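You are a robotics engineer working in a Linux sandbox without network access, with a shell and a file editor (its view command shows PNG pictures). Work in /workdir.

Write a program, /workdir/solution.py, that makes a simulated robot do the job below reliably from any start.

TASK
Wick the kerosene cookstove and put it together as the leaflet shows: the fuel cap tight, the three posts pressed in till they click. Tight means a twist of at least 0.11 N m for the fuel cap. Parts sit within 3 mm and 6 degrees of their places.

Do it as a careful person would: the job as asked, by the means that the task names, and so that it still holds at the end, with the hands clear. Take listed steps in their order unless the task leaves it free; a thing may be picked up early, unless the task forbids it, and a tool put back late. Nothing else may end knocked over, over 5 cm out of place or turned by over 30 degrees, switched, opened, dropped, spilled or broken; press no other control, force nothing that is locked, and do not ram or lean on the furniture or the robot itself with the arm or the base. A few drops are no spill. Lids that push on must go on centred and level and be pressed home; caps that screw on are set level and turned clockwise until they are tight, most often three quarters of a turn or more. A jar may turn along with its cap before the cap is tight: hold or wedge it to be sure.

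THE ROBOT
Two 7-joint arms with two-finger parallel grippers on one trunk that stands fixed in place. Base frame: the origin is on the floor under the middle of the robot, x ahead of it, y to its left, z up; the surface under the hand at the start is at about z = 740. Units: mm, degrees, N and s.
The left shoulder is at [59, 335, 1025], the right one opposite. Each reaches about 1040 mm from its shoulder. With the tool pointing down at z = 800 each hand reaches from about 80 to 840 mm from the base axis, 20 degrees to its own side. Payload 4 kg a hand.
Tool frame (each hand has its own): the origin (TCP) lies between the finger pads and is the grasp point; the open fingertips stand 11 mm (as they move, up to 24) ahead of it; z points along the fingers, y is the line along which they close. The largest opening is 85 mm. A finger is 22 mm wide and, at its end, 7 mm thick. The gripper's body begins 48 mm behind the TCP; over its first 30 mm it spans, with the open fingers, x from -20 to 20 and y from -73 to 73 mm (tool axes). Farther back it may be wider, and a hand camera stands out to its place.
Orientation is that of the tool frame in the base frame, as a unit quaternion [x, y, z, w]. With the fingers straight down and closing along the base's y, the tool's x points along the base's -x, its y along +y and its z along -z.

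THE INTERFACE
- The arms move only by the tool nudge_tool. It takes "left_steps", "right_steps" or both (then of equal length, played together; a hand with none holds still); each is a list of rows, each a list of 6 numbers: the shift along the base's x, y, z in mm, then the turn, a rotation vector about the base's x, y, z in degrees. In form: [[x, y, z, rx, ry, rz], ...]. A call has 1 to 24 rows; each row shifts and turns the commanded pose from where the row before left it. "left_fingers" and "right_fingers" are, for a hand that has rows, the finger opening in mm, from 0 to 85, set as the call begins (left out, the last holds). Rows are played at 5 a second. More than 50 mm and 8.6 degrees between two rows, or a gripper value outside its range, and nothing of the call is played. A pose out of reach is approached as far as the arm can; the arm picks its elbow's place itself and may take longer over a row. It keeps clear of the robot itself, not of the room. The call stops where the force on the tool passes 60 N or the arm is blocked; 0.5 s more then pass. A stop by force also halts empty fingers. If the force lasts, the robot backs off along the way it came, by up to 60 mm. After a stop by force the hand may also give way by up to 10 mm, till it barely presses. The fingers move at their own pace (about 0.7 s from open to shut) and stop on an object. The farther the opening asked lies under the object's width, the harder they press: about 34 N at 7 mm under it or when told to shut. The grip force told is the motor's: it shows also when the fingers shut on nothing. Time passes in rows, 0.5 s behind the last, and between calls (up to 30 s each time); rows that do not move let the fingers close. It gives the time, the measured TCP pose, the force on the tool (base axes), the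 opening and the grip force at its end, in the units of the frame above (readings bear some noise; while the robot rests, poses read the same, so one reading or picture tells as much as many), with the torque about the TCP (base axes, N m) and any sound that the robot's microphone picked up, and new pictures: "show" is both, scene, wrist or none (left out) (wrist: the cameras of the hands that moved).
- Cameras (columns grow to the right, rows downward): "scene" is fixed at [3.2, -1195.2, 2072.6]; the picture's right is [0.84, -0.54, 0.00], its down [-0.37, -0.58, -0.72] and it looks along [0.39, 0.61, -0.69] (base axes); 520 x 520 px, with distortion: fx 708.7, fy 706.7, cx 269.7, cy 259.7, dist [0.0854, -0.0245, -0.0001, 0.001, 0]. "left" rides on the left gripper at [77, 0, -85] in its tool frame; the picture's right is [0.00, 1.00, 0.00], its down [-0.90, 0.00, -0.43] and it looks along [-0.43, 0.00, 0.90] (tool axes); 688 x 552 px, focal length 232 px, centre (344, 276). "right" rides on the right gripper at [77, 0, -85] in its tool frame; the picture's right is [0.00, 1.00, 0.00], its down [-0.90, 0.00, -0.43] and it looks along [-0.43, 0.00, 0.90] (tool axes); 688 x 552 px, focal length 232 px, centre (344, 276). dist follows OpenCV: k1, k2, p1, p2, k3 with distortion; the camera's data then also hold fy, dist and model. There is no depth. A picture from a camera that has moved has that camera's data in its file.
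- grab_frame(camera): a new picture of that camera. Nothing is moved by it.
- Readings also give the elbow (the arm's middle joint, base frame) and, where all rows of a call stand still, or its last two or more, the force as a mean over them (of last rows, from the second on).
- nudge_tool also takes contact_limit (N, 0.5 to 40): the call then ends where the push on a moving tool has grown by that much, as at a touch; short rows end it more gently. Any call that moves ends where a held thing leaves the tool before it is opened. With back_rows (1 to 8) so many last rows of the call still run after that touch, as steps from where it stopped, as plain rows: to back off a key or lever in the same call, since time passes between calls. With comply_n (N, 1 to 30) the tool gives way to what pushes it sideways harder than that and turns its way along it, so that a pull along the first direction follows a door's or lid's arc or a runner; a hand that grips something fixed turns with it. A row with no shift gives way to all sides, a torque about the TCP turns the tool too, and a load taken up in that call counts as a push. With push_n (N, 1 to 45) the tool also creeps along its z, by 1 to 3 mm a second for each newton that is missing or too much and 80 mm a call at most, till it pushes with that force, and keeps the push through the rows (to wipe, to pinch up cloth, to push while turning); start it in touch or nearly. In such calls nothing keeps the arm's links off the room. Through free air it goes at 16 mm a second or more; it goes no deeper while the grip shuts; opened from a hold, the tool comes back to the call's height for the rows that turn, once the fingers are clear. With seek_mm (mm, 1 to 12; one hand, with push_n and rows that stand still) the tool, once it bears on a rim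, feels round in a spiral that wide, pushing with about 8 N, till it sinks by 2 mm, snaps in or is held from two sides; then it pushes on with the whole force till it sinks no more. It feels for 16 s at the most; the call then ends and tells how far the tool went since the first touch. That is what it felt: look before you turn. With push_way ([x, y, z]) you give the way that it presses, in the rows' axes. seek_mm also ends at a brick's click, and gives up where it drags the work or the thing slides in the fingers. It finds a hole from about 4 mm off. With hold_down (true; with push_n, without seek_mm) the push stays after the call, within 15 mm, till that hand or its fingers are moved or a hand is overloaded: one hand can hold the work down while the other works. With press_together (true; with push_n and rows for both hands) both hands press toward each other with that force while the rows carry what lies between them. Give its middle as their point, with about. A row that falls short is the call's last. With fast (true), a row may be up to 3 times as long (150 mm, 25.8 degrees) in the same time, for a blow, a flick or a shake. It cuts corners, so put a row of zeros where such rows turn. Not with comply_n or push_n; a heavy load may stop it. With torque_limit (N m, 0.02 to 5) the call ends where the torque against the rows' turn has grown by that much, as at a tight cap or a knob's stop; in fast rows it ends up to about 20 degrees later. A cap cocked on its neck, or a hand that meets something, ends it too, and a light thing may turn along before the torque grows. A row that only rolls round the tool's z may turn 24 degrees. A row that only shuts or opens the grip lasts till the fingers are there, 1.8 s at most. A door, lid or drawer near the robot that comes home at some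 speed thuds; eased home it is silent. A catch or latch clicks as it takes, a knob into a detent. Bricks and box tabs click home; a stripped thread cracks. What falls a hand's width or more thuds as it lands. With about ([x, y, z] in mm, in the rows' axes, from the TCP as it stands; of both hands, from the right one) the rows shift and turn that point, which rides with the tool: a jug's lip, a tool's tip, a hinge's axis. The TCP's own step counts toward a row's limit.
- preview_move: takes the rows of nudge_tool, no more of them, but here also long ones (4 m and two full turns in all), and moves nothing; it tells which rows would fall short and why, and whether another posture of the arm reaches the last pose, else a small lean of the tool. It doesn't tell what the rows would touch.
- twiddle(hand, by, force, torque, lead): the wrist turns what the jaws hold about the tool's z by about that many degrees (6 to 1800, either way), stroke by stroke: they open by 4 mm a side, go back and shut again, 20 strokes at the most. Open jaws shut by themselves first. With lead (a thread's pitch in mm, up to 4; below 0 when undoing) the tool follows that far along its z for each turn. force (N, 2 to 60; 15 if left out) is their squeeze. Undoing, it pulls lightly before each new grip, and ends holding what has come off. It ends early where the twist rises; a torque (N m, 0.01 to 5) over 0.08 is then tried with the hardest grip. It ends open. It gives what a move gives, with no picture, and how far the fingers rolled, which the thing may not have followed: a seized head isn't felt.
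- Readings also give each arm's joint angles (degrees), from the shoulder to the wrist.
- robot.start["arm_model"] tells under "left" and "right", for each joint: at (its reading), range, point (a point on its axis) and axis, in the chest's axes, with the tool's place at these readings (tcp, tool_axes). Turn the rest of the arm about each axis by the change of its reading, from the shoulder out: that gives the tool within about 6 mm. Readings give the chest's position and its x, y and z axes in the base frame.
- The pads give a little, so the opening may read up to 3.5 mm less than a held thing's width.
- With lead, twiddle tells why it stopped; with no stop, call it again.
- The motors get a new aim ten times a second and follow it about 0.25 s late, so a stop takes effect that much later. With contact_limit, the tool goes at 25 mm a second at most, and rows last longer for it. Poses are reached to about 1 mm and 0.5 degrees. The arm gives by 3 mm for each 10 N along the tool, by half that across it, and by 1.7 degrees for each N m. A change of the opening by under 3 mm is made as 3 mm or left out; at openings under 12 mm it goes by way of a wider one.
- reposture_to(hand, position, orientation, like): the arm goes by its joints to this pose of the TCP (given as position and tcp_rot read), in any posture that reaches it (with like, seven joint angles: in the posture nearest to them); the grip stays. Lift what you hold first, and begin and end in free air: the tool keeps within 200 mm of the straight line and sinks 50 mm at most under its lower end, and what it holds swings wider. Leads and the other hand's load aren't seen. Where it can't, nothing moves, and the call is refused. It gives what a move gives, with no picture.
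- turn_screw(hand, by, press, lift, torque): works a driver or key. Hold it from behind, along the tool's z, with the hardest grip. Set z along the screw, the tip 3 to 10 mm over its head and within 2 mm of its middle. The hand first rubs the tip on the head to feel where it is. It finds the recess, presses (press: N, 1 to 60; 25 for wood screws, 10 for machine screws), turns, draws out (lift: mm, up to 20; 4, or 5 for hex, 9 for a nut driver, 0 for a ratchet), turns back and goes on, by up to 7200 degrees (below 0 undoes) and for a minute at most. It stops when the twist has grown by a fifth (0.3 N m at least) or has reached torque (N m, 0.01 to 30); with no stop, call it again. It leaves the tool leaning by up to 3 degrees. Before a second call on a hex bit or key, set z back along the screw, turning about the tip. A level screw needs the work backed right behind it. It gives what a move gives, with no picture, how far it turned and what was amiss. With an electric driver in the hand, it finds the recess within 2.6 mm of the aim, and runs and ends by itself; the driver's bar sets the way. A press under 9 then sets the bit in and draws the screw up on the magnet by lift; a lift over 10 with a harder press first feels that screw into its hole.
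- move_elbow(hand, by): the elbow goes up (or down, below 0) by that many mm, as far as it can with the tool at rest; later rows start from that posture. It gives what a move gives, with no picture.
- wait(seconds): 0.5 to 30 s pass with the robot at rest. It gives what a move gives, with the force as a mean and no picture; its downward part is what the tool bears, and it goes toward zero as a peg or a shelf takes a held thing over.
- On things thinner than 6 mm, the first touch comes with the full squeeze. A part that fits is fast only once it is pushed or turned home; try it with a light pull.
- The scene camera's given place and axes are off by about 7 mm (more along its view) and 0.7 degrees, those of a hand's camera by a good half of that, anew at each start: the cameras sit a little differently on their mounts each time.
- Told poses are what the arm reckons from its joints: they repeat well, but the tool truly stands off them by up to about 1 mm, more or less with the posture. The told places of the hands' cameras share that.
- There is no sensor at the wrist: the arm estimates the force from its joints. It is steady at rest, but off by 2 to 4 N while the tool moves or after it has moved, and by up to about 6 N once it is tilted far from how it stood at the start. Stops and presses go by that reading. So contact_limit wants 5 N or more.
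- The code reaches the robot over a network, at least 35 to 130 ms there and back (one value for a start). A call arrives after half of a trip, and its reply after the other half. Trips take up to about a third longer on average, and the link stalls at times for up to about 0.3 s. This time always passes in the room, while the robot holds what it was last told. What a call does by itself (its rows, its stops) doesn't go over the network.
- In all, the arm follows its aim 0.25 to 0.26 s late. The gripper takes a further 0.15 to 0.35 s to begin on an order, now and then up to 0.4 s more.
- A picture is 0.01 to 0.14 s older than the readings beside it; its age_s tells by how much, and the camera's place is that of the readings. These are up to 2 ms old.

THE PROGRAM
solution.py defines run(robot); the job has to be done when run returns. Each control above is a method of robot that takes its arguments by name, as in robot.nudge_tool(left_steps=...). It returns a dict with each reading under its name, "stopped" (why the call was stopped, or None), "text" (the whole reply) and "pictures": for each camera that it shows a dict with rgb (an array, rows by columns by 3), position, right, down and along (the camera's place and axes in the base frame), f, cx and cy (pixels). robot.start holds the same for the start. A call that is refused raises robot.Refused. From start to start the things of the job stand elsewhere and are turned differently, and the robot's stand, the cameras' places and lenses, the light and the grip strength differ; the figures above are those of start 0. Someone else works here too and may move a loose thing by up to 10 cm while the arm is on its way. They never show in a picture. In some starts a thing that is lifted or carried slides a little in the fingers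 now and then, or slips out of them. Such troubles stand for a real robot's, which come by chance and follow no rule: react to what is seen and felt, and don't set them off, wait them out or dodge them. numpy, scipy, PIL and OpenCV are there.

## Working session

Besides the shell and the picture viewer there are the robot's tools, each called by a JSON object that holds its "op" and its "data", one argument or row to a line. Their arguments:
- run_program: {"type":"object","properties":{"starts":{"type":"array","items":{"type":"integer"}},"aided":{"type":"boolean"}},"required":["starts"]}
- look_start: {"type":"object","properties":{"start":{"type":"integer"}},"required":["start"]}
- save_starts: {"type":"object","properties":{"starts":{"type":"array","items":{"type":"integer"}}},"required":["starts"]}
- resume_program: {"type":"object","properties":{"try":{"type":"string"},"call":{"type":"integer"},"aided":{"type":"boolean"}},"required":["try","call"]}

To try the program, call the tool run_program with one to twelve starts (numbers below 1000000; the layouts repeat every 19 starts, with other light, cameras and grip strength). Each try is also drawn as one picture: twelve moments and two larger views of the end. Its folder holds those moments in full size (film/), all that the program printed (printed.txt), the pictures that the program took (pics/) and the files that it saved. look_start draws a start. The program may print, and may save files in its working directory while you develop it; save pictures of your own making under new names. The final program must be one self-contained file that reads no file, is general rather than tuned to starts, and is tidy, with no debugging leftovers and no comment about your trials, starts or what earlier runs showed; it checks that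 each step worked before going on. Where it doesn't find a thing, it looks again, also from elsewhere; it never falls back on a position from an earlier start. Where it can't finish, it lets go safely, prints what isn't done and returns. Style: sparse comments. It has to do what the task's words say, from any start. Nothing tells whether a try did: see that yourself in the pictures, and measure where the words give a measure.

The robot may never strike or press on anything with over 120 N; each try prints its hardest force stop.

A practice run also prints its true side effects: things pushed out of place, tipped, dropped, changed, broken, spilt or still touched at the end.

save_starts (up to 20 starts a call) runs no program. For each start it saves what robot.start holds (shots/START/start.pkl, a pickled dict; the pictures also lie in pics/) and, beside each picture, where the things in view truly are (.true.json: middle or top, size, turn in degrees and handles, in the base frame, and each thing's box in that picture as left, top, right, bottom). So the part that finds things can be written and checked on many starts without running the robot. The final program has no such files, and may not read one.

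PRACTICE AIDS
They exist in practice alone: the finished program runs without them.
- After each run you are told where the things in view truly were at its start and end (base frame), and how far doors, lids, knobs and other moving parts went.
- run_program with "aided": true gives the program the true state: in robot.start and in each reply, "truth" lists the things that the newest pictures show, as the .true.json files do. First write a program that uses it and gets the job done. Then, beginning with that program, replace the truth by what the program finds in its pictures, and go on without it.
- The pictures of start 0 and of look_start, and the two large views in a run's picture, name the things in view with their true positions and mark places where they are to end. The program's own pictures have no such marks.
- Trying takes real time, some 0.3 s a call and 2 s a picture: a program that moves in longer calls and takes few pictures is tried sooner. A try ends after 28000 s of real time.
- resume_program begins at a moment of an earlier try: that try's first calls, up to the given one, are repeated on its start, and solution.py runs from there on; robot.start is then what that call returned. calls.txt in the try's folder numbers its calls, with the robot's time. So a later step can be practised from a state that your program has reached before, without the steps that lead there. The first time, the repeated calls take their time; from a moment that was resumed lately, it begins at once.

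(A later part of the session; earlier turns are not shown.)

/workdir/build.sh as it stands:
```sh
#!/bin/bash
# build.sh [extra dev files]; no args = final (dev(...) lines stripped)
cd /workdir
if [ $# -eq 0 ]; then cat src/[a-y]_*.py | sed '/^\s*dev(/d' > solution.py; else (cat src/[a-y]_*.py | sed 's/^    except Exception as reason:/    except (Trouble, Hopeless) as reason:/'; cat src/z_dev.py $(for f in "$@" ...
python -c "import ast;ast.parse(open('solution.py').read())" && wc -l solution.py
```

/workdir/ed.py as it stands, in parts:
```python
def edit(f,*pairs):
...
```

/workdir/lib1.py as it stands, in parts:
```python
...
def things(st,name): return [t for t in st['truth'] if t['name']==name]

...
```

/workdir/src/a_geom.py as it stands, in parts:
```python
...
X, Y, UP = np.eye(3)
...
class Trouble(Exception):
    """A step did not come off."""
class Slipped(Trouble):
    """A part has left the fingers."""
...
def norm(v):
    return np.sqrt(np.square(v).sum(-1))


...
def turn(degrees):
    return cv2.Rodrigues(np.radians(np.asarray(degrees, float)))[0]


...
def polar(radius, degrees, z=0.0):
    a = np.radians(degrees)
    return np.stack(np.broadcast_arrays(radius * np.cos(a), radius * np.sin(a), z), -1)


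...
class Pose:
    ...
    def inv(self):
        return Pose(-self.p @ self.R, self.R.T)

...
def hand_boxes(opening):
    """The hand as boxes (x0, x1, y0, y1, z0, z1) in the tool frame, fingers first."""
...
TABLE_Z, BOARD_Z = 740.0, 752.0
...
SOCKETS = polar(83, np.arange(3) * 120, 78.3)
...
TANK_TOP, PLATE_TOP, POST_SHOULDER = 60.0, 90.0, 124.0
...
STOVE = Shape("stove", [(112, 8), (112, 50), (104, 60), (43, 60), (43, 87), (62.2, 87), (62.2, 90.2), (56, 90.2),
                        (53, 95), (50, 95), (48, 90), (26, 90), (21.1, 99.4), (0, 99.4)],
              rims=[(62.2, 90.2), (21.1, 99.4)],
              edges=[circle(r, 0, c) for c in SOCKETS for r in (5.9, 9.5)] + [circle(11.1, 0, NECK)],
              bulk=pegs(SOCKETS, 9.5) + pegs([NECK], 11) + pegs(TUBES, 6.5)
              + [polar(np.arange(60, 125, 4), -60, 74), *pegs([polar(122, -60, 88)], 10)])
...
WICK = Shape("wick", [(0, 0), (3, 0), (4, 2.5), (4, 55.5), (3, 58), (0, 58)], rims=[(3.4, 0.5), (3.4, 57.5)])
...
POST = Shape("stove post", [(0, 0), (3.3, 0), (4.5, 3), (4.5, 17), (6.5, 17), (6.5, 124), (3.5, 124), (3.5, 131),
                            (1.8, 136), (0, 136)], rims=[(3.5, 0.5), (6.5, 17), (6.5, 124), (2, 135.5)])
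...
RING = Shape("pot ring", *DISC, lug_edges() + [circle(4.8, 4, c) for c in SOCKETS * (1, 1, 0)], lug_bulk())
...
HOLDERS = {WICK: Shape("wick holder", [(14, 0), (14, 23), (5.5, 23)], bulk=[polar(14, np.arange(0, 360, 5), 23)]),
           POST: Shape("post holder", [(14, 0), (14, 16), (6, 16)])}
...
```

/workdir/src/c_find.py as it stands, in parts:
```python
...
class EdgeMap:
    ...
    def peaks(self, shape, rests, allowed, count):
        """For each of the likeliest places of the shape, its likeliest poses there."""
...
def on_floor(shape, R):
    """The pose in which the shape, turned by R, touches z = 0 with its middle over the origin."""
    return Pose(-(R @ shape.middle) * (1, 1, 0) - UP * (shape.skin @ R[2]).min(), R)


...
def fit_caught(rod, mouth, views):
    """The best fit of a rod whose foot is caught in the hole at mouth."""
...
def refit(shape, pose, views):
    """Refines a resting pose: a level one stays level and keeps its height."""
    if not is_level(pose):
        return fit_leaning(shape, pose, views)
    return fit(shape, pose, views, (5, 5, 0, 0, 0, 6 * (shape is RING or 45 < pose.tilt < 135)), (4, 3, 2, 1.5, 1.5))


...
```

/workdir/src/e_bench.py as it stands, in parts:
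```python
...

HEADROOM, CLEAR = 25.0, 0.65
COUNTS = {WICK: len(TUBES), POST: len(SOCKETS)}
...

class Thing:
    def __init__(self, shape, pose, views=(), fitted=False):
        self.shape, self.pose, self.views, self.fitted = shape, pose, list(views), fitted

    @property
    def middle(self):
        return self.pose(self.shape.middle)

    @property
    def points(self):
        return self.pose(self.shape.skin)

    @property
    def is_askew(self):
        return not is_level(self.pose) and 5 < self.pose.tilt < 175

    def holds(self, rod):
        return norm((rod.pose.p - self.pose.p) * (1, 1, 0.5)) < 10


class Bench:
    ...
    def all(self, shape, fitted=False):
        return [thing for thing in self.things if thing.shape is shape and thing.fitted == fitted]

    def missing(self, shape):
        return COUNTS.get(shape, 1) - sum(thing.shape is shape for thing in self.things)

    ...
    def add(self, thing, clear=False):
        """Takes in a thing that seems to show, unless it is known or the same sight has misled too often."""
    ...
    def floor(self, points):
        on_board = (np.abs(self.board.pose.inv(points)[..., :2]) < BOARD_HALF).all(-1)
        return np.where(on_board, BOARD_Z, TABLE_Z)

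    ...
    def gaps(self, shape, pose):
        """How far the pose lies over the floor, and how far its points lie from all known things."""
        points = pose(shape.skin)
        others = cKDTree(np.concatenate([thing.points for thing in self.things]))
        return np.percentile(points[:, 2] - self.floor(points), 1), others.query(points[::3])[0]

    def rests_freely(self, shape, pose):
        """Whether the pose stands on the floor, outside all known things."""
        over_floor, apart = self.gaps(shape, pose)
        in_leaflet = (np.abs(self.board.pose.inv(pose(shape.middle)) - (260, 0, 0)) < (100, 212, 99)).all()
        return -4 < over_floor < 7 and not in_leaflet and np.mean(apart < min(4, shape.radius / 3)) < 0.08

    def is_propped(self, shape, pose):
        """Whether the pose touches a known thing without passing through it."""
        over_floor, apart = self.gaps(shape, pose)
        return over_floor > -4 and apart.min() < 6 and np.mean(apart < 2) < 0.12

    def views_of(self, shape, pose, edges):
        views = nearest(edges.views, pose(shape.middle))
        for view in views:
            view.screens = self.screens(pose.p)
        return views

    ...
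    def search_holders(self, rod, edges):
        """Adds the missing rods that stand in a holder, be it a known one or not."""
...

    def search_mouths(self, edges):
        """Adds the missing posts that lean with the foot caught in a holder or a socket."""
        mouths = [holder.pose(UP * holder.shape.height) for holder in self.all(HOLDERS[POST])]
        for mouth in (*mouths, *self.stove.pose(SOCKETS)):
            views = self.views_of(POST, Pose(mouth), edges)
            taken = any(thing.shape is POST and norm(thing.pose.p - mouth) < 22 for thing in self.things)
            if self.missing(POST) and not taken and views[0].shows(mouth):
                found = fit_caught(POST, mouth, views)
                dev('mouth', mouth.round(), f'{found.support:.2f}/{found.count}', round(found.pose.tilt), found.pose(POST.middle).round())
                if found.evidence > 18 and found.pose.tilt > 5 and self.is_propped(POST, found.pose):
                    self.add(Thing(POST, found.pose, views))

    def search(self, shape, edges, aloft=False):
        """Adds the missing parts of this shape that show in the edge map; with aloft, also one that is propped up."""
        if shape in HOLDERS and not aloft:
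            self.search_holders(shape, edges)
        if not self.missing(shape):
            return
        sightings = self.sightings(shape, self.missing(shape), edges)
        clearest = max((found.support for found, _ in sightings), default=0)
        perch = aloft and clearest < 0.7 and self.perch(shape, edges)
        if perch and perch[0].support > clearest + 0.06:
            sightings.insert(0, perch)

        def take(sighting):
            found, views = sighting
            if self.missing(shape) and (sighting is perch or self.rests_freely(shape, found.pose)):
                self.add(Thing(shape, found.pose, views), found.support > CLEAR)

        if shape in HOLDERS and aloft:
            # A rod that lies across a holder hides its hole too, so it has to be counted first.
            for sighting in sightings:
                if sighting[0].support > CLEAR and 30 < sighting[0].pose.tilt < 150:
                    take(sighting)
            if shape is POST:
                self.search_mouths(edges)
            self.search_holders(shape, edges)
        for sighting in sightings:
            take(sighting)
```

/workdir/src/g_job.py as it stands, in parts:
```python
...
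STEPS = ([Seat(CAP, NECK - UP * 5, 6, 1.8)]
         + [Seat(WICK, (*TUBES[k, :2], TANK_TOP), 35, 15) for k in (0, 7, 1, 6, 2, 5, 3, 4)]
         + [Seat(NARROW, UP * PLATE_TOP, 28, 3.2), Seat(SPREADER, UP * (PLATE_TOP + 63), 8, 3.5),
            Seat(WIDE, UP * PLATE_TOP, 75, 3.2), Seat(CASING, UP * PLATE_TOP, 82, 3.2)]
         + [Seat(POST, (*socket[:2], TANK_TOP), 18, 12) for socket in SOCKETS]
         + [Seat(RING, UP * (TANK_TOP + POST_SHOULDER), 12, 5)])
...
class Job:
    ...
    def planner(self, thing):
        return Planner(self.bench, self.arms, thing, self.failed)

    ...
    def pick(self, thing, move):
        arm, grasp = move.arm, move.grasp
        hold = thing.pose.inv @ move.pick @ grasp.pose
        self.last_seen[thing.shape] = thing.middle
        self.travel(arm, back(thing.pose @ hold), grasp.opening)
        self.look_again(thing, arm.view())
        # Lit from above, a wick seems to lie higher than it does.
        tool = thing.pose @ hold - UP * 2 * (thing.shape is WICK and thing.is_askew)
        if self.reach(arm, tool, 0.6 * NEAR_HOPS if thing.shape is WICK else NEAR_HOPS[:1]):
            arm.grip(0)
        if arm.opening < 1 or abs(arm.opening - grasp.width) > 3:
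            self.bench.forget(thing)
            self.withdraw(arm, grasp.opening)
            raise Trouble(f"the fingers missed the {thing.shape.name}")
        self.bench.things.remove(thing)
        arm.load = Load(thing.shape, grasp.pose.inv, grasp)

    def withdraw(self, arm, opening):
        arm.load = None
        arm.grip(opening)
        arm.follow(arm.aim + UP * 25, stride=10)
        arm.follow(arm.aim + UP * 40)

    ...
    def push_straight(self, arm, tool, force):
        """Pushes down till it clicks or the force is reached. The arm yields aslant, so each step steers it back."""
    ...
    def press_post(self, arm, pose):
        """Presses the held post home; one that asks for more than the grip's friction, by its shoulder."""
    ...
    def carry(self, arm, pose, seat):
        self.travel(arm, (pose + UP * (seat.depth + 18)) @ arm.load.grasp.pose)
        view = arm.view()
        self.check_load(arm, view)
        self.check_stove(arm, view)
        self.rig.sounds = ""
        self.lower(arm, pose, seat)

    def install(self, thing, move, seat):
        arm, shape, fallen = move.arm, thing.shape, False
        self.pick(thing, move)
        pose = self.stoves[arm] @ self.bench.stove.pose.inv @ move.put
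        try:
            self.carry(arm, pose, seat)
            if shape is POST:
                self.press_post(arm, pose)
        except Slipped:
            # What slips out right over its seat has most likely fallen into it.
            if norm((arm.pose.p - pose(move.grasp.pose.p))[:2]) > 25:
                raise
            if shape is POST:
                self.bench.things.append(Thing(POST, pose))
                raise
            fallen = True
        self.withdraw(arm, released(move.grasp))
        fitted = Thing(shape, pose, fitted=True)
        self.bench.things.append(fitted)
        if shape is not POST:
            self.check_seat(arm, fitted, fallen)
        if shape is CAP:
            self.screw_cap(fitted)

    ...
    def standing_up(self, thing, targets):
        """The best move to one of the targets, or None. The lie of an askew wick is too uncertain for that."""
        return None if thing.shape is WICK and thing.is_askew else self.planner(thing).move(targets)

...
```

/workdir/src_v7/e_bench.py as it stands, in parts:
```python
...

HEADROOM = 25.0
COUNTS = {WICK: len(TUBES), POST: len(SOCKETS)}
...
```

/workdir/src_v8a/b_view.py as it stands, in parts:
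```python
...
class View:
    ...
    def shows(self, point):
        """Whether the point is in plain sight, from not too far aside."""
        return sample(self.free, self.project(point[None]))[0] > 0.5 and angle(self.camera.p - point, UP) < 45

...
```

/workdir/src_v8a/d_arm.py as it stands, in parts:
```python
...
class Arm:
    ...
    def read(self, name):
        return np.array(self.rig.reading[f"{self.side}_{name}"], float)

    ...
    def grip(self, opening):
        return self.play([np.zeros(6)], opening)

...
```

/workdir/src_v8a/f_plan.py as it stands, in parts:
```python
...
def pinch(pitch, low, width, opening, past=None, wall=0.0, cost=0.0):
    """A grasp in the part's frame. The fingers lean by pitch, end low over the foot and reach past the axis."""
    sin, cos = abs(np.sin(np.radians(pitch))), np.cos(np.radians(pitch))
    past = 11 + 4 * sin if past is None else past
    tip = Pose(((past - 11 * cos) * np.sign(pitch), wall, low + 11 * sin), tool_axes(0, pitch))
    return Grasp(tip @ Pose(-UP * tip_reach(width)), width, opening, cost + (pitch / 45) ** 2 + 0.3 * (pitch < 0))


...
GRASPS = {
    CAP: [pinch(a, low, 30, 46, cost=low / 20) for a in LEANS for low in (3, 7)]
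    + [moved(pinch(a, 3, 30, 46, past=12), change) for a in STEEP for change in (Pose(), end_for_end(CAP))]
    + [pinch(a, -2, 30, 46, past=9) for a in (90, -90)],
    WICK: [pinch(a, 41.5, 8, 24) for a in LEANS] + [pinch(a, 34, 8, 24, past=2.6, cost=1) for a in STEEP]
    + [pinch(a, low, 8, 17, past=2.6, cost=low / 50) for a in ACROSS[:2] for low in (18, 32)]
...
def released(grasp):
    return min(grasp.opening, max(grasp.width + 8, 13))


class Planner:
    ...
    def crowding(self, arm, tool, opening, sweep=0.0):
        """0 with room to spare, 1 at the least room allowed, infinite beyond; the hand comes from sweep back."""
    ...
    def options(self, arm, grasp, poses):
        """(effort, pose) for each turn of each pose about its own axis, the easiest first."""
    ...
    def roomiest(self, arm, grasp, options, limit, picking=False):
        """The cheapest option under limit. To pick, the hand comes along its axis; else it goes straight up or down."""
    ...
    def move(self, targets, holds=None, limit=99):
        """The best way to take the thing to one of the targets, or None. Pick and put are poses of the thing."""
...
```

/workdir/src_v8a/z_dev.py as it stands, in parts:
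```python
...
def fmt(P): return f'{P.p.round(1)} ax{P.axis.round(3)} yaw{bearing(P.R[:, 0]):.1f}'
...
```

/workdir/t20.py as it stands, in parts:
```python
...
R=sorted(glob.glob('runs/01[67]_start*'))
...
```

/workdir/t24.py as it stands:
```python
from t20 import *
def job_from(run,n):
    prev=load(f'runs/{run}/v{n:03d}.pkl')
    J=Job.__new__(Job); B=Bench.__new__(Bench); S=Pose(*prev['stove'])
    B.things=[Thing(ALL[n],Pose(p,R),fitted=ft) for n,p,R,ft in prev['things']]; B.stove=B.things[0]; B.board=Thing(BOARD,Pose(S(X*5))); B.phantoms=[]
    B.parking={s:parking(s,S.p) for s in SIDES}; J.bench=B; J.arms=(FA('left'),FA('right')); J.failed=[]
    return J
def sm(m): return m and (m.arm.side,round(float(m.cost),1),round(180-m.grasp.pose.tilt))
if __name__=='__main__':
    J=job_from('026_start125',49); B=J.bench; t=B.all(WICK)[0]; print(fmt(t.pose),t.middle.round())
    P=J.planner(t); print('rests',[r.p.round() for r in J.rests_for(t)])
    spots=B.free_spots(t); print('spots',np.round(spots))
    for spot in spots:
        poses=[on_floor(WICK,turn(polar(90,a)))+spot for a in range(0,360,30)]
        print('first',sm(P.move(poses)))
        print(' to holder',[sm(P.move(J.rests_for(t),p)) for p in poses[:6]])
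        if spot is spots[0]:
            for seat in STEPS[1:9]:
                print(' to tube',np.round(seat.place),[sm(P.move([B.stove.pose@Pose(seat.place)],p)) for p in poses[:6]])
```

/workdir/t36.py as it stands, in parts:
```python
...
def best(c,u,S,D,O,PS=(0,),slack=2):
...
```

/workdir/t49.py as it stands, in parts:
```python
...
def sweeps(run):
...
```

```bash
cd /workdir && python - <<'EOF'
from ed import edit
import re
s=open('src/e_bench.py').read()
a=s.index('    def search_mouths'); 
s=s[:a]+'''    def stray_posts(self, edges):
        """The fits, with their views, of posts that stand on the tank or lean out of a holder or a socket."""
        on_tank, found = np.abs(norm((edges.places - self.stove.pose.p)[..., :2]) - 85) < 22, []
        for pose, in edges.peaks(POST, [Pose(UP * (BOARD_Z + TANK_TOP))], on_tank, 5):
            views = self.views_of(POST, pose, edges)
            found.append((refit(POST, pose, views), views))
        mouths = [holder.pose(UP * holder.shape.height) for holder in self.all(HOLDERS[POST])]
        for mouth in (*mouths, *self.stove.pose(SOCKETS)):
            views = self.views_of(POST, Pose(mouth), edges)
            if views[0].shows(mouth):
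                found.append((fit_caught(POST, mouth, views), views))
        dev('stray', [(f'{f.support:.2f}/{f.count}', round(f.pose.tilt), f.pose(POST.middle).round().tolist()) for f, _ in found if f.evidence > 8])
        return [(best, views) for best, views in found if best.evidence > 18 and self.is_propped(POST, best.pose)]

    def search(self, shape, edges, aloft=False):
        """Adds the missing parts of this shape that show in the edge map; with aloft, also ones that are propped up."""
        if shape in HOLDERS and not aloft:
            self.search_holders(shape, edges)
        if not self.missing(shape):
            return
        sightings = self.sightings(shape, self.missing(shape), edges)
        clearest = max((found.support for found, _ in sightings), default=0)
        perch = aloft and clearest < 0.7 and self.perch(shape, edges)
        propped = [perch] if perch and perch[0].support > clearest + 0.06 else []
        sightings = propped + sightings
        if aloft and shape is POST:
            propped += self.stray_posts(edges)
            sightings = sorted(dict.fromkeys(sightings + propped), key=lambda pair: -pair[0].evidence)

        def take(found, views):
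            if self.missing(shape) and (any(found is other for other, _ in propped) or self.rests_freely(shape, found.pose)):
                self.add(Thing(shape, found.pose, views), is_clear(shape, found))

        if shape in HOLDERS and aloft:
            # A rod that lies across a holder or leans in it hides its hole too, so it has to be counted first.
            for found, views in sightings:
                if is_clear(shape, found) and (shape is POST or 30 < found.pose.tilt < 150):
                    take(found, views)
            self.search_holders(shape, edges)
        for found, views in sightings:
            take(found, views)
'''
open('src/e_bench.py','w').write(s)
edit('e_bench.py',
('''        sightings = propped + sightings
        if aloft and shape is POST:
            propped += self.stray_posts(edges)
            sightings = sorted(dict.fromkeys(sightings + propped), key=lambda pair: -pair[0].evidence)

        def take(found, views):
            if self.missing(shape) and (any(found is other for other, _ in propped) or self.rests_freely(shape, found.pose)):
''','''        if aloft and shape is POST:
            propped += self.stray_posts(edges)
        sightings = propped + sightings
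        if shape is POST:
            sightings.sort(key=lambda pair: -pair[0].evidence)

        def take(found, views):
            fits_in = self.is_propped if any(found is other for other, _ in propped) else self.rests_freely
            if self.missing(shape) and fits_in(shape, found.pose):
'''),
("        return [(best, views) for best, views in found if best.evidence > 18 and self.is_propped(POST, best.pose)]","        return [(best, views) for best, views in found if best.evidence > 18]"),
("HEADROOM, CLEAR = 25.0, 0.65","HEADROOM = 25.0"),
('''class Thing:''','''def is_clear(shape, found):
    """Whether a fit leaves little doubt. A post is a mirror, so that much of its outline never shows."""
    return found.support > 0.65 or shape is POST and found.evidence > 35


class Thing:'''))
edit('g_job.py',
('''            arm.grip(0)
            if self.push_straight(arm, tool, 40):
''','''            arm.grip(0)
            if arm.opening < 2:
                self.withdraw(arm, grasp.opening)
                raise Slipped("the stove post has fallen over", POST, pose.p)
            if self.push_straight(arm, tool, 40):
'''),
('''            if shape is POST:
                self.press_post(arm, pose)
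        except Slipped:
''','''        except Slipped:
'''),
('''            fallen = True
''','''            fallen = True
        if shape is POST:
            self.press_post(arm, pose)
'''))
EOF
sed -n '/def install/,/def rests_for/p' src/g_job.py
cat > t50.py <<'EOF'
from t49 import *
def dev(*a,**k):
    if a[0] in('stray',): print('    ',*a)
for run in sys.argv[1:]:
    n=0
    for v,J,V,E,T in sweeps(run):
        n+=1
        if n>5: break
        B=J.bench; old=list(B.things); t0=time.time(); B.search(POST,E,True)
        print(run,v,'miss',[(x['centre'],x['tilt']) for x in T],'->',[(t.middle.round().tolist(),round(t.pose.tilt),sm(J.standing_up(t,[B.stove.pose@Pose(STEPS[15].place)]))) for t in B.things if t not in old],round(time.time()-t0),flush=True)
EOF
nproc; for r in 043_start7 043_start2 043_start4 042_start3 042_start223 043_start1; do (python t50.py $r > o_$r.txt 2>&1 &) ; done; sleep 240; cat o_04*.txt | cut -c1-260
```

```text
    def install(self, thing, move, seat):
        arm, shape, fallen = move.arm, thing.shape, False
        self.pick(thing, move)
        pose = self.stoves[arm] @ self.bench.stove.pose.inv @ move.put
        try:
            self.carry(arm, pose, seat)
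        except Slipped:
            # What slips out right over its seat has most likely fallen into it.
            if norm((arm.pose.p - pose(move.grasp.pose.p))[:2]) > 25:
                raise
            if shape is POST:
                self.bench.things.append(Thing(POST, pose))
                raise
            fallen = True
        if shape is POST:
            self.press_post(arm, pose)
        self.withdraw(arm, released(move.grasp))
        fitted = Thing(shape, pose, fitted=True)
        self.bench.things.append(fitted)
        if shape is not POST:
            self.check_seat(arm, fitted, fallen)
        if shape is CAP:
            self.screw_cap(fitted)

    def rests_for(self, thing):
2
042_start223 24 miss [([586.0, -258.0, 825.0], 22)] -> [([587.0, -258.0, 825.0], 22, ('right', 0.1, 15))] 124
042_start3 24 miss [([536.0, -265.0, 826.0], 20)] -> [([537.0, -265.0, 827.0], 20, ('right', 0.0, 0))] 127
043_start1 27 miss [([564.0, -120.0, 820.0], 0)] -> [([566.0, -120.0, 820.0], 0, ('right', 0.2, 15))] 139
043_start2 27 miss [([614.0, -170.0, 820.0], 0)] -> [([615.0, -169.0, 820.0], 0, ('right', 0.3, 15))] 139
043_start4 27 miss [([515.0, -170.0, 820.0], 0)] -> [([515.0, -170.0, 820.0], 0, ('right', 0.1, 15))] 139
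043_start7 27 miss [([609.0, -91.0, 880.0], 0)] -> [([609.0, -91.0, 880.0], 0, ('right', 0.1, 15))] 138
```

```bash
cd /workdir && python - <<'EOF'
from ed import edit
edit('g_job.py',
('''                raise Slipped("the stove post has fallen over", POST, pose.p)
''','''                self.last_seen[POST] = pose.p
                raise Trouble("the stove post has fallen over")
'''),
('''            self.carry(arm, pose, seat)
        except Slipped:
''','''            self.carry(arm, pose, seat)
            if shape is POST:
                self.press_post(arm, pose)
        except Slipped:
'''),
('''        if shape is POST:
            self.press_post(arm, pose)
        self.withdraw(arm, released(move.grasp))
''','''        self.withdraw(arm, released(move.grasp))
'''))
EOF
sleep 200; cat o_04*.txt | cut -c1-260; pkill -f t50.py
```

```text
042_start223 24 miss [([586.0, -258.0, 825.0], 22)] -> [([587.0, -258.0, 825.0], 22, ('right', 0.1, 15))] 124
042_start223 29 miss [([586.0, -258.0, 825.0], 22)] -> [([587.0, -258.0, 826.0], 22, ('right', 0.1, 15))] 126
042_start223 34 miss [([586.0, -258.0, 825.0], 22)] -> [([586.0, -258.0, 825.0], 22, ('right', 0.1, 15))] 128
042_start3 24 miss [([536.0, -265.0, 826.0], 20)] -> [([537.0, -265.0, 827.0], 20, ('right', 0.0, 0))] 127
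042_start3 29 miss [([536.0, -265.0, 826.0], 20)] -> [([537.0, -265.0, 826.0], 20, ('right', 0.0, 0))] 129
042_start3 34 miss [([501.0, -342.0, 825.0], 17)] -> [([501.0, -343.0, 826.0], 17, ('right', 0.2, 0))] 128
043_start1 27 miss [([564.0, -120.0, 820.0], 0)] -> [([566.0, -120.0, 820.0], 0, ('right', 0.2, 15))] 139
043_start1 32 miss [([566.0, -119.0, 820.0], 0)] -> [([566.0, -120.0, 820.0], 0, ('right', 0.2, 15))] 141
043_start1 37 miss [([682.0, -130.0, 759.0], 90)] -> [([682.0, -130.0, 758.0], 90, None)] 144
043_start2 27 miss [([614.0, -170.0, 820.0], 0)] -> [([615.0, -169.0, 820.0], 0, ('right', 0.3, 15))] 139
043_start2 32 miss [([643.0, -144.0, 820.0], 0)] -> [([643.0, -143.0, 820.0], 0, ('right', 0.3, 15))] 142
043_start2 37 miss [([643.0, -144.0, 820.0], 0), ([615.0, -230.0, 820.0], 0)] -> [([615.0, -229.0, 820.0], 0, ('right', 0.3, 15))] 141
043_start4 27 miss [([515.0, -170.0, 820.0], 0)] -> [([515.0, -170.0, 820.0], 0, ('right', 0.1, 15))] 139
043_start4 32 miss [([670.0, -147.0, 759.0], 90)] -> [([669.0, -147.0, 758.0], 90, None)] 140
043_start4 37 miss [([670.0, -147.0, 759.0], 90)] -> [([515.0, -289.0, 820.0], 0, ('right', 0.2, 15))] 142
043_start7 27 miss [([609.0, -91.0, 880.0], 0)] -> [([609.0, -91.0, 880.0], 0, ('right', 0.1, 15))] 138
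043_start7 31 miss [([609.0, -91.0, 880.0], 0)] -> [] 116
043_start7 35 miss [([609.0, -91.0, 880.0], 0)] -> [([609.0, -91.0, 880.0], 0, ('right', 0.1, 15))] 143
```

```bash
cd /workdir && cat > t51.py <<'EOF'
from t24 import *
J=job_from('043_start1',23); B=J.bench
B.things=[t for t in B.things if t.fitted or t.shape in (STOVE,RING,*HOLDERS.values()) or t.shape is POST and t.pose.p[1]<-150]
print([(t.shape.name[:6],t.fitted) for t in B.things if t.shape is not HOLDERS[WICK]])
base=list(GRASPS[POST])
extra={'foot':[pinch(a,19,13.6,22,past=4.5,cost=2) for a in (108,122,135)],
 'top':[pinch(a,100,13.6,22,past=4.5,cost=2) for a in (45,58,72)],
 'shallow':[pinch(a,low,13.6,20,past=1.8,cost=2) for a in (58,90,122) for low in (22,57,95)],
 'pin':[pinch(a,126,7,16,past=3,cost=2) for a in (45,58,90)],
 'tip':[pinch(a,-3,9,18,past=4,cost=2) for a in (90,122,135)],
}
r=np.random.default_rng(0); n=0; res=[]
while n<50:
    rad=r.uniform(119,175); a=r.uniform(170,320); yaw=a+90+r.normal(0,25)+180*r.integers(2)
    mid=B.stove.pose.p+polar(rad,a); p=on_floor(POST,turn(polar(90,yaw+90)))+mid
    if B.floor(mid[None])[0]<750: continue
    of,ap=B.gaps(POST,p)
    if ap.min()<2.5 or norm((p(POST.skin)-B.stove.pose.p)[:,:2]).min()<112: continue
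    n+=1; t=Thing(POST,p); B.things.append(t); P=J.planner(t)
    def ok(gs): return any(P.roomiest(arm,g,P.options(arm,g,[p]),99,True)[1] is not None for g in gs for arm in J.arms)
    b=ok(base); row=[b]+[b or ok(g) for g in extra.values()]; res.append(row); B.things.remove(t)
    if not b: print(round(rad),round(a),round(norm((p(POST.skin)-B.stove.pose.p)[:,:2]).min()-112),[k for k,x in zip(extra,row[1:]) if x],flush=True)
res=np.array(res); print(res.mean(0),res.any(1).mean())
EOF
time python t51.py
```

```text
[('stove', False), ('pot ri', False), ('post h', False), ('stove ', False), ('post h', False), ('stove ', False), ('post h', False), ('burner', True)]
155 210 30 ['shallow', 'tip']
165 307 24 []
136 233 17 ['pin']
126 271 6 []
140 320 11 []
157 268 24 []
127 278 8 []
136 243 18 []
152 221 33 ['pin', 'tip']
166 288 27 []
122 220 2 ['pin']
144 289 8 []
151 215 32 ['shallow', 'pin']
154 309 22 []
147 249 23 ['tip']
142 280 4 []
169 293 27 []
164 309 45 ['tip']
149 236 10 ['shallow']
150 291 17 []
152 297 32 ['top']
142 294 24 []
123 268 5 []
158 312 40 []
146 316 27 []
134 299 16 []
156 314 38 []
130 249 9 []
162 317 22 []
130 271 6 []
151 260 25 ['shallow']
147 282 25 []
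141 301 14 []
137 277 6 []
147 288 16 []
156 307 34 []
163 243 44 ['pin', 'tip']
[0.26 0.26 0.28 0.34 0.36 0.36] 0.48
real	0m26.766s
user	0m23.921s
sys	0m3.017s
```

```bash
cd /workdir && cat > t52.py <<'EOF'
from t24 import *
J=job_from('043_start1',23); B=J.bench
B.things=[t for t in B.things if t.fitted or t.shape in (STOVE,RING,*HOLDERS.values()) or t.shape is POST and t.pose.p[1]<-150]
print(B.stove.pose.p.round(), hand_boxes(22).round())
for yaw in (0,180):
    p=on_floor(POST,turn(polar(90,yaw+90)))+B.stove.pose.p+polar(145,268); t=Thing(POST,p); B.things.append(t); P=J.planner(t); arm=J.arms[1]
    print(fmt(p))
    for a,low in ((45,100),(58,100),(72,100),(90,100),(90,19),(108,19),(122,19),(135,19)):
        g=pinch(a,low,13.6,22,past=4.5); o=P.options(arm,g,[p])
        for e,pose in o:
            tool=pose@g.pose
            if abs(tool.R[2,1])>.05: continue
            boxes=hand_boxes(22); boxes[:,4]-=55; cl=P.clouds[arm]; q=tool.inv(cl)
            ap=norm(np.maximum(boxes[:,None,::2]-q,q-boxes[:,None,1::2]).clip(0)); k=np.argmin(ap.min(1)-np.where(np.arange(len(boxes))<4,.7,4))
            print('  ',a,low,round(e,1),'box',k,round(ap[k].min(),1),(cl[np.argmin(ap[k])]-B.stove.pose.p).round(),round(P.crowding(arm,tool,22,55),2),round(P.crowding(arm,tool,13.6),2),[round(P.crowding(arm,tool+UP*h,22),2) for h in (20,55)])
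    B.things.remove(t)
EOF
python t52.py
```

```text
[675.  40. 752.] [[ -11.   11.   11.   18.  -14.   24.]
 [ -11.   11.  -18.  -11.  -14.   24.]
 [  -8.    8.   11.   24.  -20.   17.]
 [  -8.    8.  -24.  -11.  -20.   17.]
 [ -14.   14.   12.   26.  -20.  -13.]
 [ -14.   14.  -26.  -12.  -20.  -13.]
 [ -16.   16.    9.   49.  -36.  -18.]
 [ -16.   16.  -49.   -9.  -36.  -18.]
 [ -18.   18.    6.   57.  -54.  -36.]
 [ -18.   18.  -57.   -6.  -54.  -36.]
 [ -20.   20.    2.   65.  -72.  -54.]
 [ -20.   20.  -65.   -2.  -72.  -54.]
 [ -16.   16.  -30.   30. -100.  -50.]
 [ -20.   20.  -68.   68.  -98.  -64.]
 [ -58.   40.  -40.   40. -145.  -82.]
 [  40.  104.  -20.   20. -128.  -76.]
 [ -46.   84.  -50.   50. -168. -138.]
 [ -47.   47.  -47.   47. -350. -145.]]
[ 601.6 -104.8  758.5] ax[ 1. -0.  0.] yaw45.0
   90 100 1.0 box 7 0.0 [  53. -100.   88.] inf inf [inf, np.float64(0.34)]
   90 19 0.0 box 7 0.0 [-56. -97.  45.] inf inf [np.float64(0.95), 0]
   108 19 0.8 box 7 0.0 [-56. -97.  41.] inf inf [inf, 0]
[ 737.6 -104.8  758.2] ax[-1.  0.  0.] yaw71.6
   72 100 2.1 box 6 0.0 [-56. -97.  50.] inf inf [np.float64(0.92), np.float64(0.01)]
```

```bash
cd /workdir && ./build.sh && awk 'length>120{print FILENAME": "FNR": "length}' solution.py; python -m pyflakes solution.py 2>/dev/null; grep -n -E 'dev\(|CLEAR' solution.py; sed -n '/def stray_posts/,/^# -----/p' solution.py; cp solution.py solution_v9.py
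```

```text
1828 solution.py
    def stray_posts(self, edges):
        """The fits, with their views, of posts that stand on the tank or lean out of a holder or a socket."""
        on_tank, found = np.abs(norm((edges.places - self.stove.pose.p)[..., :2]) - 85) < 22, []
        for pose, in edges.peaks(POST, [Pose(UP * (BOARD_Z + TANK_TOP))], on_tank, 5):
            views = self.views_of(POST, pose, edges)
            found.append((refit(POST, pose, views), views))
        mouths = [holder.pose(UP * holder.shape.height) for holder in self.all(HOLDERS[POST])]
        for mouth in (*mouths, *self.stove.pose(SOCKETS)):
            views = self.views_of(POST, Pose(mouth), edges)
            if views[0].shows(mouth):
                found.append((fit_caught(POST, mouth, views), views))
        return [(best, views) for best, views in found if best.evidence > 18]

    def search(self, shape, edges, aloft=False):
        """Adds the missing parts of this shape that show in the edge map; with aloft, also ones that are propped up."""
        if shape in HOLDERS and not aloft:
            self.search_holders(shape, edges)
        if not self.missing(shape):
            return
        sightings = self.sightings(shape, self.missing(shape), edges)
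        clearest = max((found.support for found, _ in sightings), default=0)
        perch = aloft and clearest < 0.7 and self.perch(shape, edges)
        propped = [perch] if perch and perch[0].support > clearest + 0.06 else []
        if aloft and shape is POST:
            propped += self.stray_posts(edges)
        sightings = propped + sightings
        if shape is POST:
            sightings.sort(key=lambda pair: -pair[0].evidence)

        def take(found, views):
            fits_in = self.is_propped if any(found is other for other, _ in propped) else self.rests_freely
            if self.missing(shape) and fits_in(shape, found.pose):
                self.add(Thing(shape, found.pose, views), is_clear(shape, found))

        if shape in HOLDERS and aloft:
            # A rod that lies across a holder or leans in it hides its hole too, so it has to be counted first.
            for found, views in sightings:
                if is_clear(shape, found) and (shape is POST or 30 < found.pose.tilt < 150):
                    take(found, views)
            self.search_holders(shape, edges)
        for found, views in sightings:
            take(found, views)


# ---------------------------------------------------------------- choosing how to hold a part
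```

{"op": "run_program", "data": {
  "starts": [224,225,226,227,228,229,230]
}}

```text
start 224: the program ran to its end; ended at 757 s after 477 calls; force stops 0; side effects: none; picture: runs/044_start224/film.png
truly, at the start (base frame, mm): cotton wick middle [645.0, 205.0, 781.0], turned -90.0 degrees; cotton wick middle [645.0, 253.0, 781.0], turned -90.0 degrees; cotton wick middle [645.0, 301.0, 781.0], turned -90.0 degrees; cotton wick middle [645.0, 349.0, 781.0], turned -90.0 degrees; cotton wick middle [597.0, 205.0, 781.0], turned -90.0 degrees; cotton wick middle [597.0, 253.0, 781.0], turned -90.0 degrees; cotton wick middle [597.0, 301.0, 781.0], turned -90.0 degrees; cotton wick middle [597.0, 349.0, 781.0], turned -90.0 degrees; narrow flame sleeve middle [715.0, -140.0, 787.0], turned -90.0 degrees; flame spreader middle [899.0, -308.0, 761.0], turned 119.0 degrees; wide flame sleeve middle [718.0, -379.0, 790.0], turned -171.0 degrees; burner casing middle [828.0, -155.0, 799.0], turned -90.0 degrees; pot ring middle [785.0, 300.0, 764.0], turned -90.0 degrees; fuel cap middle [593.0, -337.0, 761.0], turned -149.0 degrees; stove post middle [615.0, -120.0, 820.0], turned -90.0 degrees; stove post middle [615.0, -180.0, 820.0], turned -90.0 degrees
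truly, at the end (base frame, mm): cotton wick middle [751.0, 15.0, 841.0], turned -121.0 degrees; cotton wick middle [725.0, 4.0, 841.0], turned -122.0 degrees; cotton wick middle [699.0, 14.0, 841.0], turned -46.0 degrees; flame spreader middle [725.0, 41.0, 917.0], turned -177.0 degrees; wide flame sleeve middle [725.0, 41.0, 883.0], turned -49.0 degrees; burner casing middle [725.0, 40.0, 889.0], turned -64.0 degrees; pot ring middle [725.0, 40.0, 949.0], turned -90.0 degrees; fuel cap middle [635.0, 40.0, 834.0], turned 1.0 degrees; stove post middle [808.0, 40.0, 881.0], turned -45.0 degrees; stove post middle [683.0, 112.0, 881.0], turned -30.0 degrees; stove post middle [683.0, -32.0, 881.0], turned -118.0 degrees
the wide flame sleeve is not where it was; trying again

start 225: the program ran to its end; ended at 718 s after 462 calls; force stops 0; side effects: none; picture: runs/044_start225/film.png
truly, at the start (base frame, mm): cotton wick middle [545.0, 155.0, 781.0], turned -90.0 degrees; cotton wick middle [545.0, 203.0, 781.0], turned -90.0 degrees; cotton wick middle [545.0, 251.0, 781.0], turned -90.0 degrees; cotton wick middle [545.0, 299.0, 781.0], turned -90.0 degrees; cotton wick middle [497.0, 155.0, 781.0], turned -90.0 degrees; cotton wick middle [497.0, 203.0, 781.0], turned -90.0 degrees; cotton wick middle [497.0, 251.0, 781.0], turned -90.0 degrees; cotton wick middle [497.0, 299.0, 781.0], turned -90.0 degrees; narrow flame sleeve middle [506.0, -375.0, 787.0], turned 89.0 degrees; flame spreader middle [643.0, -320.0, 764.0], turned 96.0 degrees; wide flame sleeve middle [764.0, -337.0, 793.0], turned -18.0 degrees; burner casing middle [728.0, -205.0, 799.0], turned -90.0 degrees; pot ring middle [685.0, 250.0, 764.0], turned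 -90.0 degrees; fuel cap middle [608.0, -421.0, 755.0], turned 175.0 degrees; stove post middle [515.0, -170.0, 820.0], turned -90.0 degrees; stove post middle [515.0, -230.0, 820.0], turned -90.0 degrees
truly, at the end (base frame, mm): narrow flame sleeve middle [625.0, -10.0, 877.0], turned 44.0 degrees; flame spreader middle [625.0, -10.0, 917.0], turned 51.0 degrees; wide flame sleeve middle [625.0, -10.0, 883.0], turned 11.0 degrees; burner casing middle [625.0, -10.0, 889.0], turned -80.0 degrees; pot ring middle [625.0, -10.0, 949.0], turned -90.0 degrees; fuel cap middle [535.0, -10.0, 834.0], turned 60.0 degrees; stove post middle [708.0, -10.0, 881.0], turned -151.0 degrees; stove post middle [583.0, 62.0, 881.0], turned -56.0 degrees; stove post middle [583.0, -81.0, 881.0], turned -133.0 degrees
the fuel cap is not where it was; trying again

start 226: the program ran to its end; ended at 748 s after 491 calls; force stops 0; side effects: none; picture: runs/044_start226/film.png
truly, at the start (base frame, mm): cotton wick middle [645.0, 155.0, 781.0], turned -90.0 degrees; cotton wick middle [645.0, 203.0, 781.0], turned -90.0 degrees; cotton wick middle [645.0, 251.0, 781.0], turned -90.0 degrees; cotton wick middle [645.0, 299.0, 781.0], turned -90.0 degrees; cotton wick middle [597.0, 155.0, 781.0], turned -90.0 degrees; cotton wick middle [597.0, 203.0, 781.0], turned -90.0 degrees; cotton wick middle [597.0, 251.0, 781.0], turned -90.0 degrees; cotton wick middle [597.0, 299.0, 781.0], turned -90.0 degrees; narrow flame sleeve middle [673.0, -256.0, 787.0], turned -128.0 degrees; flame spreader middle [556.0, -338.0, 760.0], turned -92.0 degrees; wide flame sleeve middle [659.0, -424.0, 791.0], turned -104.0 degrees; burner casing middle [828.0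, -205.0, 799.0], turned -90.0 degrees; pot ring middle [785.0, 250.0, 764.0], turned -90.0 degrees; fuel cap middle [575.0, -218.0, 761.0], turned -91.0 degrees; stove post middle [615.0, -170.0, 820.0], turned -90.0 degrees; stove post middle [615.0, -230.0, 820.0], turned -90.0 degrees
truly, at the end (base frame, mm): cotton wick middle [700.0, -35.0, 841.0], turned -166.0 degrees; cotton wick middle [689.0, -9.0, 841.0], turned -106.0 degrees; cotton wick middle [699.0, 16.0, 841.0], turned -46.0 degrees; flame spreader middle [725.0, -10.0, 917.0], turned 150.0 degrees; wide flame sleeve middle [725.0, -9.0, 883.0], turned -117.0 degrees; burner casing middle [725.0, -10.0, 889.0], turned -27.0 degrees; pot ring middle [725.0, -9.0, 949.0], turned 150.0 degrees; fuel cap middle [635.0, -10.0, 834.0], turned 92.0 degrees; stove post middle [808.0, -10.0, 881.0], turned -60.0 degrees; stove post middle [684.0, 62.0, 881.0], turned -149.0 degrees; stove post middle [683.0, -81.0, 881.0], turned -25.0 degrees
the stove did not show at its place; trying again

start 227: the program ran to its end; ended at 809 s after 504 calls; force stops 0; side effects: none; picture: runs/044_start227/film.png
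truly, at the start (base frame, mm): cotton wick middle [645.0, 255.0, 781.0], turned -90.0 degrees; cotton wick middle [645.0, 303.0, 781.0], turned -90.0 degrees; cotton wick middle [645.0, 351.0, 781.0], turned -90.0 degrees; cotton wick middle [645.0, 399.0, 781.0], turned -90.0 degrees; cotton wick middle [597.0, 255.0, 781.0], turned -90.0 degrees; cotton wick middle [597.0, 303.0, 781.0], turned -90.0 degrees; cotton wick middle [597.0, 351.0, 781.0], turned -90.0 degrees; cotton wick middle [597.0, 399.0, 781.0], turned -90.0 degrees; narrow flame sleeve middle [683.0, -105.0, 787.0], turned 89.0 degrees; flame spreader middle [695.0, -195.0, 764.0], turned -109.0 degrees; wide flame sleeve middle [897.0, -315.0, 788.0], turned 1.0 degrees; burner casing middle [828.0, -105.0, 799.0], turned -90.0 degrees; pot ring middle [785.0, 350.0, 764.0], turned -90.0 degrees; fuel cap middle [878.0, -207.0, 761.0], turned -172.0 degrees; stove post middle [615.0, -70.0, 820.0], turned -90.0 degrees; stove post middle [615.0, -130.0, 820.0], turned -90.0 degrees
truly, at the end (base frame, mm): cotton wick middle [688.0, 90.0, 841.0], turned 137.0 degrees; cotton wick middle [699.0, 116.0, 841.0], turned -148.0 degrees; narrow flame sleeve middle [725.0, 90.0, 877.0], turned 59.0 degrees; flame spreader middle [725.0, 90.0, 917.0], turned 159.0 degrees; wide flame sleeve middle [724.0, 90.0, 883.0], turned 60.0 degrees; burner casing middle [724.0, 89.0, 889.0], turned -47.0 degrees; pot ring middle [725.0, 91.0, 949.0], turned -90.0 degrees; fuel cap middle [635.0, 90.0, 834.0], turned -51.0 degrees; stove post middle [808.0, 90.0, 881.0], turned 15.0 degrees; stove post middle [683.0, 162.0, 881.0], turned -64.0 degrees; stove post middle [683.0, 18.0, 881.0], turned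 -103.0 degrees
the flame spreader slipped out of the hand; trying again

start 228: the program ran to its end; ended at 1443 s after 655 calls; force stops 0; side effects: none; picture: runs/044_start228/film.png
truly, at the start (base frame, mm): cotton wick middle [595.0, 105.0, 781.0], turned -90.0 degrees; cotton wick middle [595.0, 153.0, 781.0], turned -90.0 degrees; cotton wick middle [595.0, 201.0, 781.0], turned -90.0 degrees; cotton wick middle [595.0, 249.0, 781.0], turned -90.0 degrees; cotton wick middle [547.0, 105.0, 781.0], turned -90.0 degrees; cotton wick middle [547.0, 153.0, 781.0], turned -90.0 degrees; cotton wick middle [547.0, 201.0, 781.0], turned -90.0 degrees; cotton wick middle [547.0, 249.0, 781.0], turned -90.0 degrees; narrow flame sleeve middle [497.0, -213.0, 782.0], turned -106.0 degrees; flame spreader middle [659.0, -239.0, 764.0], turned -8.0 degrees; wide flame sleeve middle [760.0, -450.0, 793.0], turned 65.0 degrees; burner casing middle [778.0, -255.0, 799.0], turned -90.0 degrees; pot ring middle [715.0, 209.0, 764.0], turned -89.0 degrees; fuel cap middle [591.0, -420.0, 761.0], turned -116.0 degrees; stove post middle [565.0, -220.0, 820.0], turned -90.0 degrees; stove post middle [565.0, -280.0, 820.0], turned -90.0 degrees
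truly, at the end (base frame, mm): flame spreader middle [623.0, -11.0, 917.0], turned 30.0 degrees; wide flame sleeve middle [624.0, -17.0, 887.0], turned 39.0 degrees; burner casing middle [629.0, -25.0, 892.0], turned -83.0 degrees; pot ring middle [693.0, -46.0, 898.0], turned 138.0 degrees; fuel cap middle [568.0, 59.0, 834.0], turned -58.0 degrees; stove post middle [672.0, -78.0, 881.0], turned 174.0 degrees; stove post middle [654.0, 64.0, 881.0], turned -109.0 degrees; stove post middle [540.0, -23.0, 881.0], turned -175.0 degrees
the fuel cap is not where it was; trying again
the left arm did not get where it should; trying again
the pot ring slipped out of the hand; trying again
the pot ring does not sit in its place; trying again
the pot ring is out of reach; trying again
the pot ring is out of reach; trying again
the pot ring is out of reach; trying again
Stopped: the pot ring is not to be found. Not done: pot ring.

start 229: the program ran to its end; ended at 751 s after 459 calls; force stops 0; side effects: none; picture: runs/044_start229/film.png
truly, at the start (base frame, mm): cotton wick middle [595.0, 205.0, 781.0], turned -90.0 degrees; cotton wick middle [595.0, 253.0, 781.0], turned -90.0 degrees; cotton wick middle [595.0, 301.0, 781.0], turned -90.0 degrees; cotton wick middle [595.0, 349.0, 781.0], turned -90.0 degrees; cotton wick middle [547.0, 205.0, 781.0], turned -90.0 degrees; cotton wick middle [547.0, 253.0, 781.0], turned -90.0 degrees; cotton wick middle [547.0, 301.0, 781.0], turned -90.0 degrees; cotton wick middle [547.0, 349.0, 781.0], turned -90.0 degrees; narrow flame sleeve middle [588.0, -332.0, 787.0], turned 91.0 degrees; flame spreader middle [669.0, -312.0, 764.0], turned -167.0 degrees; wide flame sleeve middle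 [797.0, -337.0, 793.0], turned 164.0 degrees; burner casing middle [778.0, -155.0, 799.0], turned -90.0 degrees; pot ring middle [735.0, 300.0, 764.0], turned -90.0 degrees; fuel cap middle [509.0, -264.0, 756.0], turned -62.0 degrees; stove post middle [565.0, -120.0, 820.0], turned -90.0 degrees; stove post middle [565.0, -180.0, 820.0], turned -90.0 degrees
truly, at the end (base frame, mm): cotton wick middle [711.0, 40.0, 841.0], turned -30.0 degrees; narrow flame sleeve middle [675.0, 40.0, 877.0], turned 61.0 degrees; flame spreader middle [675.0, 39.0, 917.0], turned 163.0 degrees; wide flame sleeve middle [675.0, 40.0, 883.0], turned -132.0 degrees; burner casing middle [674.0, 41.0, 889.0], turned -90.0 degrees; pot ring middle [675.0, 40.0, 949.0], turned -90.0 degrees; fuel cap middle [585.0, 40.0, 834.0], turned -75.0 degrees; stove post middle [758.0, 40.0, 881.0], turned -62.0 degrees; stove post middle [633.0, 112.0, 881.0], turned -68.0 degrees; stove post middle [633.0, -32.0, 881.0], turned -116.0 degrees
the stove post slipped out of the hand; trying again

start 230: the program ran to its end; ended at 805 s after 486 calls; force stops 0; side effects: none; picture: runs/044_start230/film.png
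truly, at the start (base frame, mm): cotton wick middle [645.0, 155.0, 781.0], turned -90.0 degrees; cotton wick middle [645.0, 203.0, 781.0], turned -90.0 degrees; cotton wick middle [645.0, 251.0, 781.0], turned -90.0 degrees; cotton wick middle [645.0, 299.0, 781.0], turned -90.0 degrees; cotton wick middle [597.0, 155.0, 781.0], turned -90.0 degrees; cotton wick middle [597.0, 203.0, 781.0], turned -90.0 degrees; cotton wick middle [597.0, 251.0, 781.0], turned -90.0 degrees; cotton wick middle [597.0, 299.0, 781.0], turned -90.0 degrees; narrow flame sleeve middle [650.0, -405.0, 787.0], turned -9.0 degrees; flame spreader middle [710.0, -280.0, 764.0], turned -90.0 degrees; wide flame sleeve middle [869.0, -345.0, 793.0], turned -70.0 degrees; burner casing middle [828.0, -205.0, 799.0], turned -90.0 degrees; pot ring middle [785.0, 250.0, 764.0], turned -90.0 degrees; fuel cap middle [515.0, -315.0, 749.0], turned -11.0 degrees; stove post middle [615.0, -170.0, 820.0], turned -90.0 degrees; stove post middle [615.0, -230.0, 820.0], turned -90.0 degrees
truly, at the end (base frame, mm): cotton wick middle [751.0, -35.0, 841.0], turned -105.0 degrees; cotton wick middle [761.0, -10.0, 841.0], turned -165.0 degrees; narrow flame sleeve middle [725.0, -10.0, 877.0], turned -54.0 degrees; flame spreader middle [725.0, -9.0, 917.0], turned -119.0 degrees; wide flame sleeve middle [726.0, -10.0, 883.0], turned -55.0 degrees; burner casing middle [725.0, -11.0, 889.0], turned -26.0 degrees; pot ring middle [726.0, -10.0, 949.0], turned -90.0 degrees; fuel cap middle [635.0, -10.0, 834.0], turned 72.0 degrees; stove post middle [808.0, -10.0, 881.0], turned -67.0 degrees; stove post middle [684.0, 62.0, 881.0], turned -147.0 degrees; stove post middle [684.0, -82.0, 881.0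], turned -26.0 degrees
the wick slipped out of the hand; trying again
```

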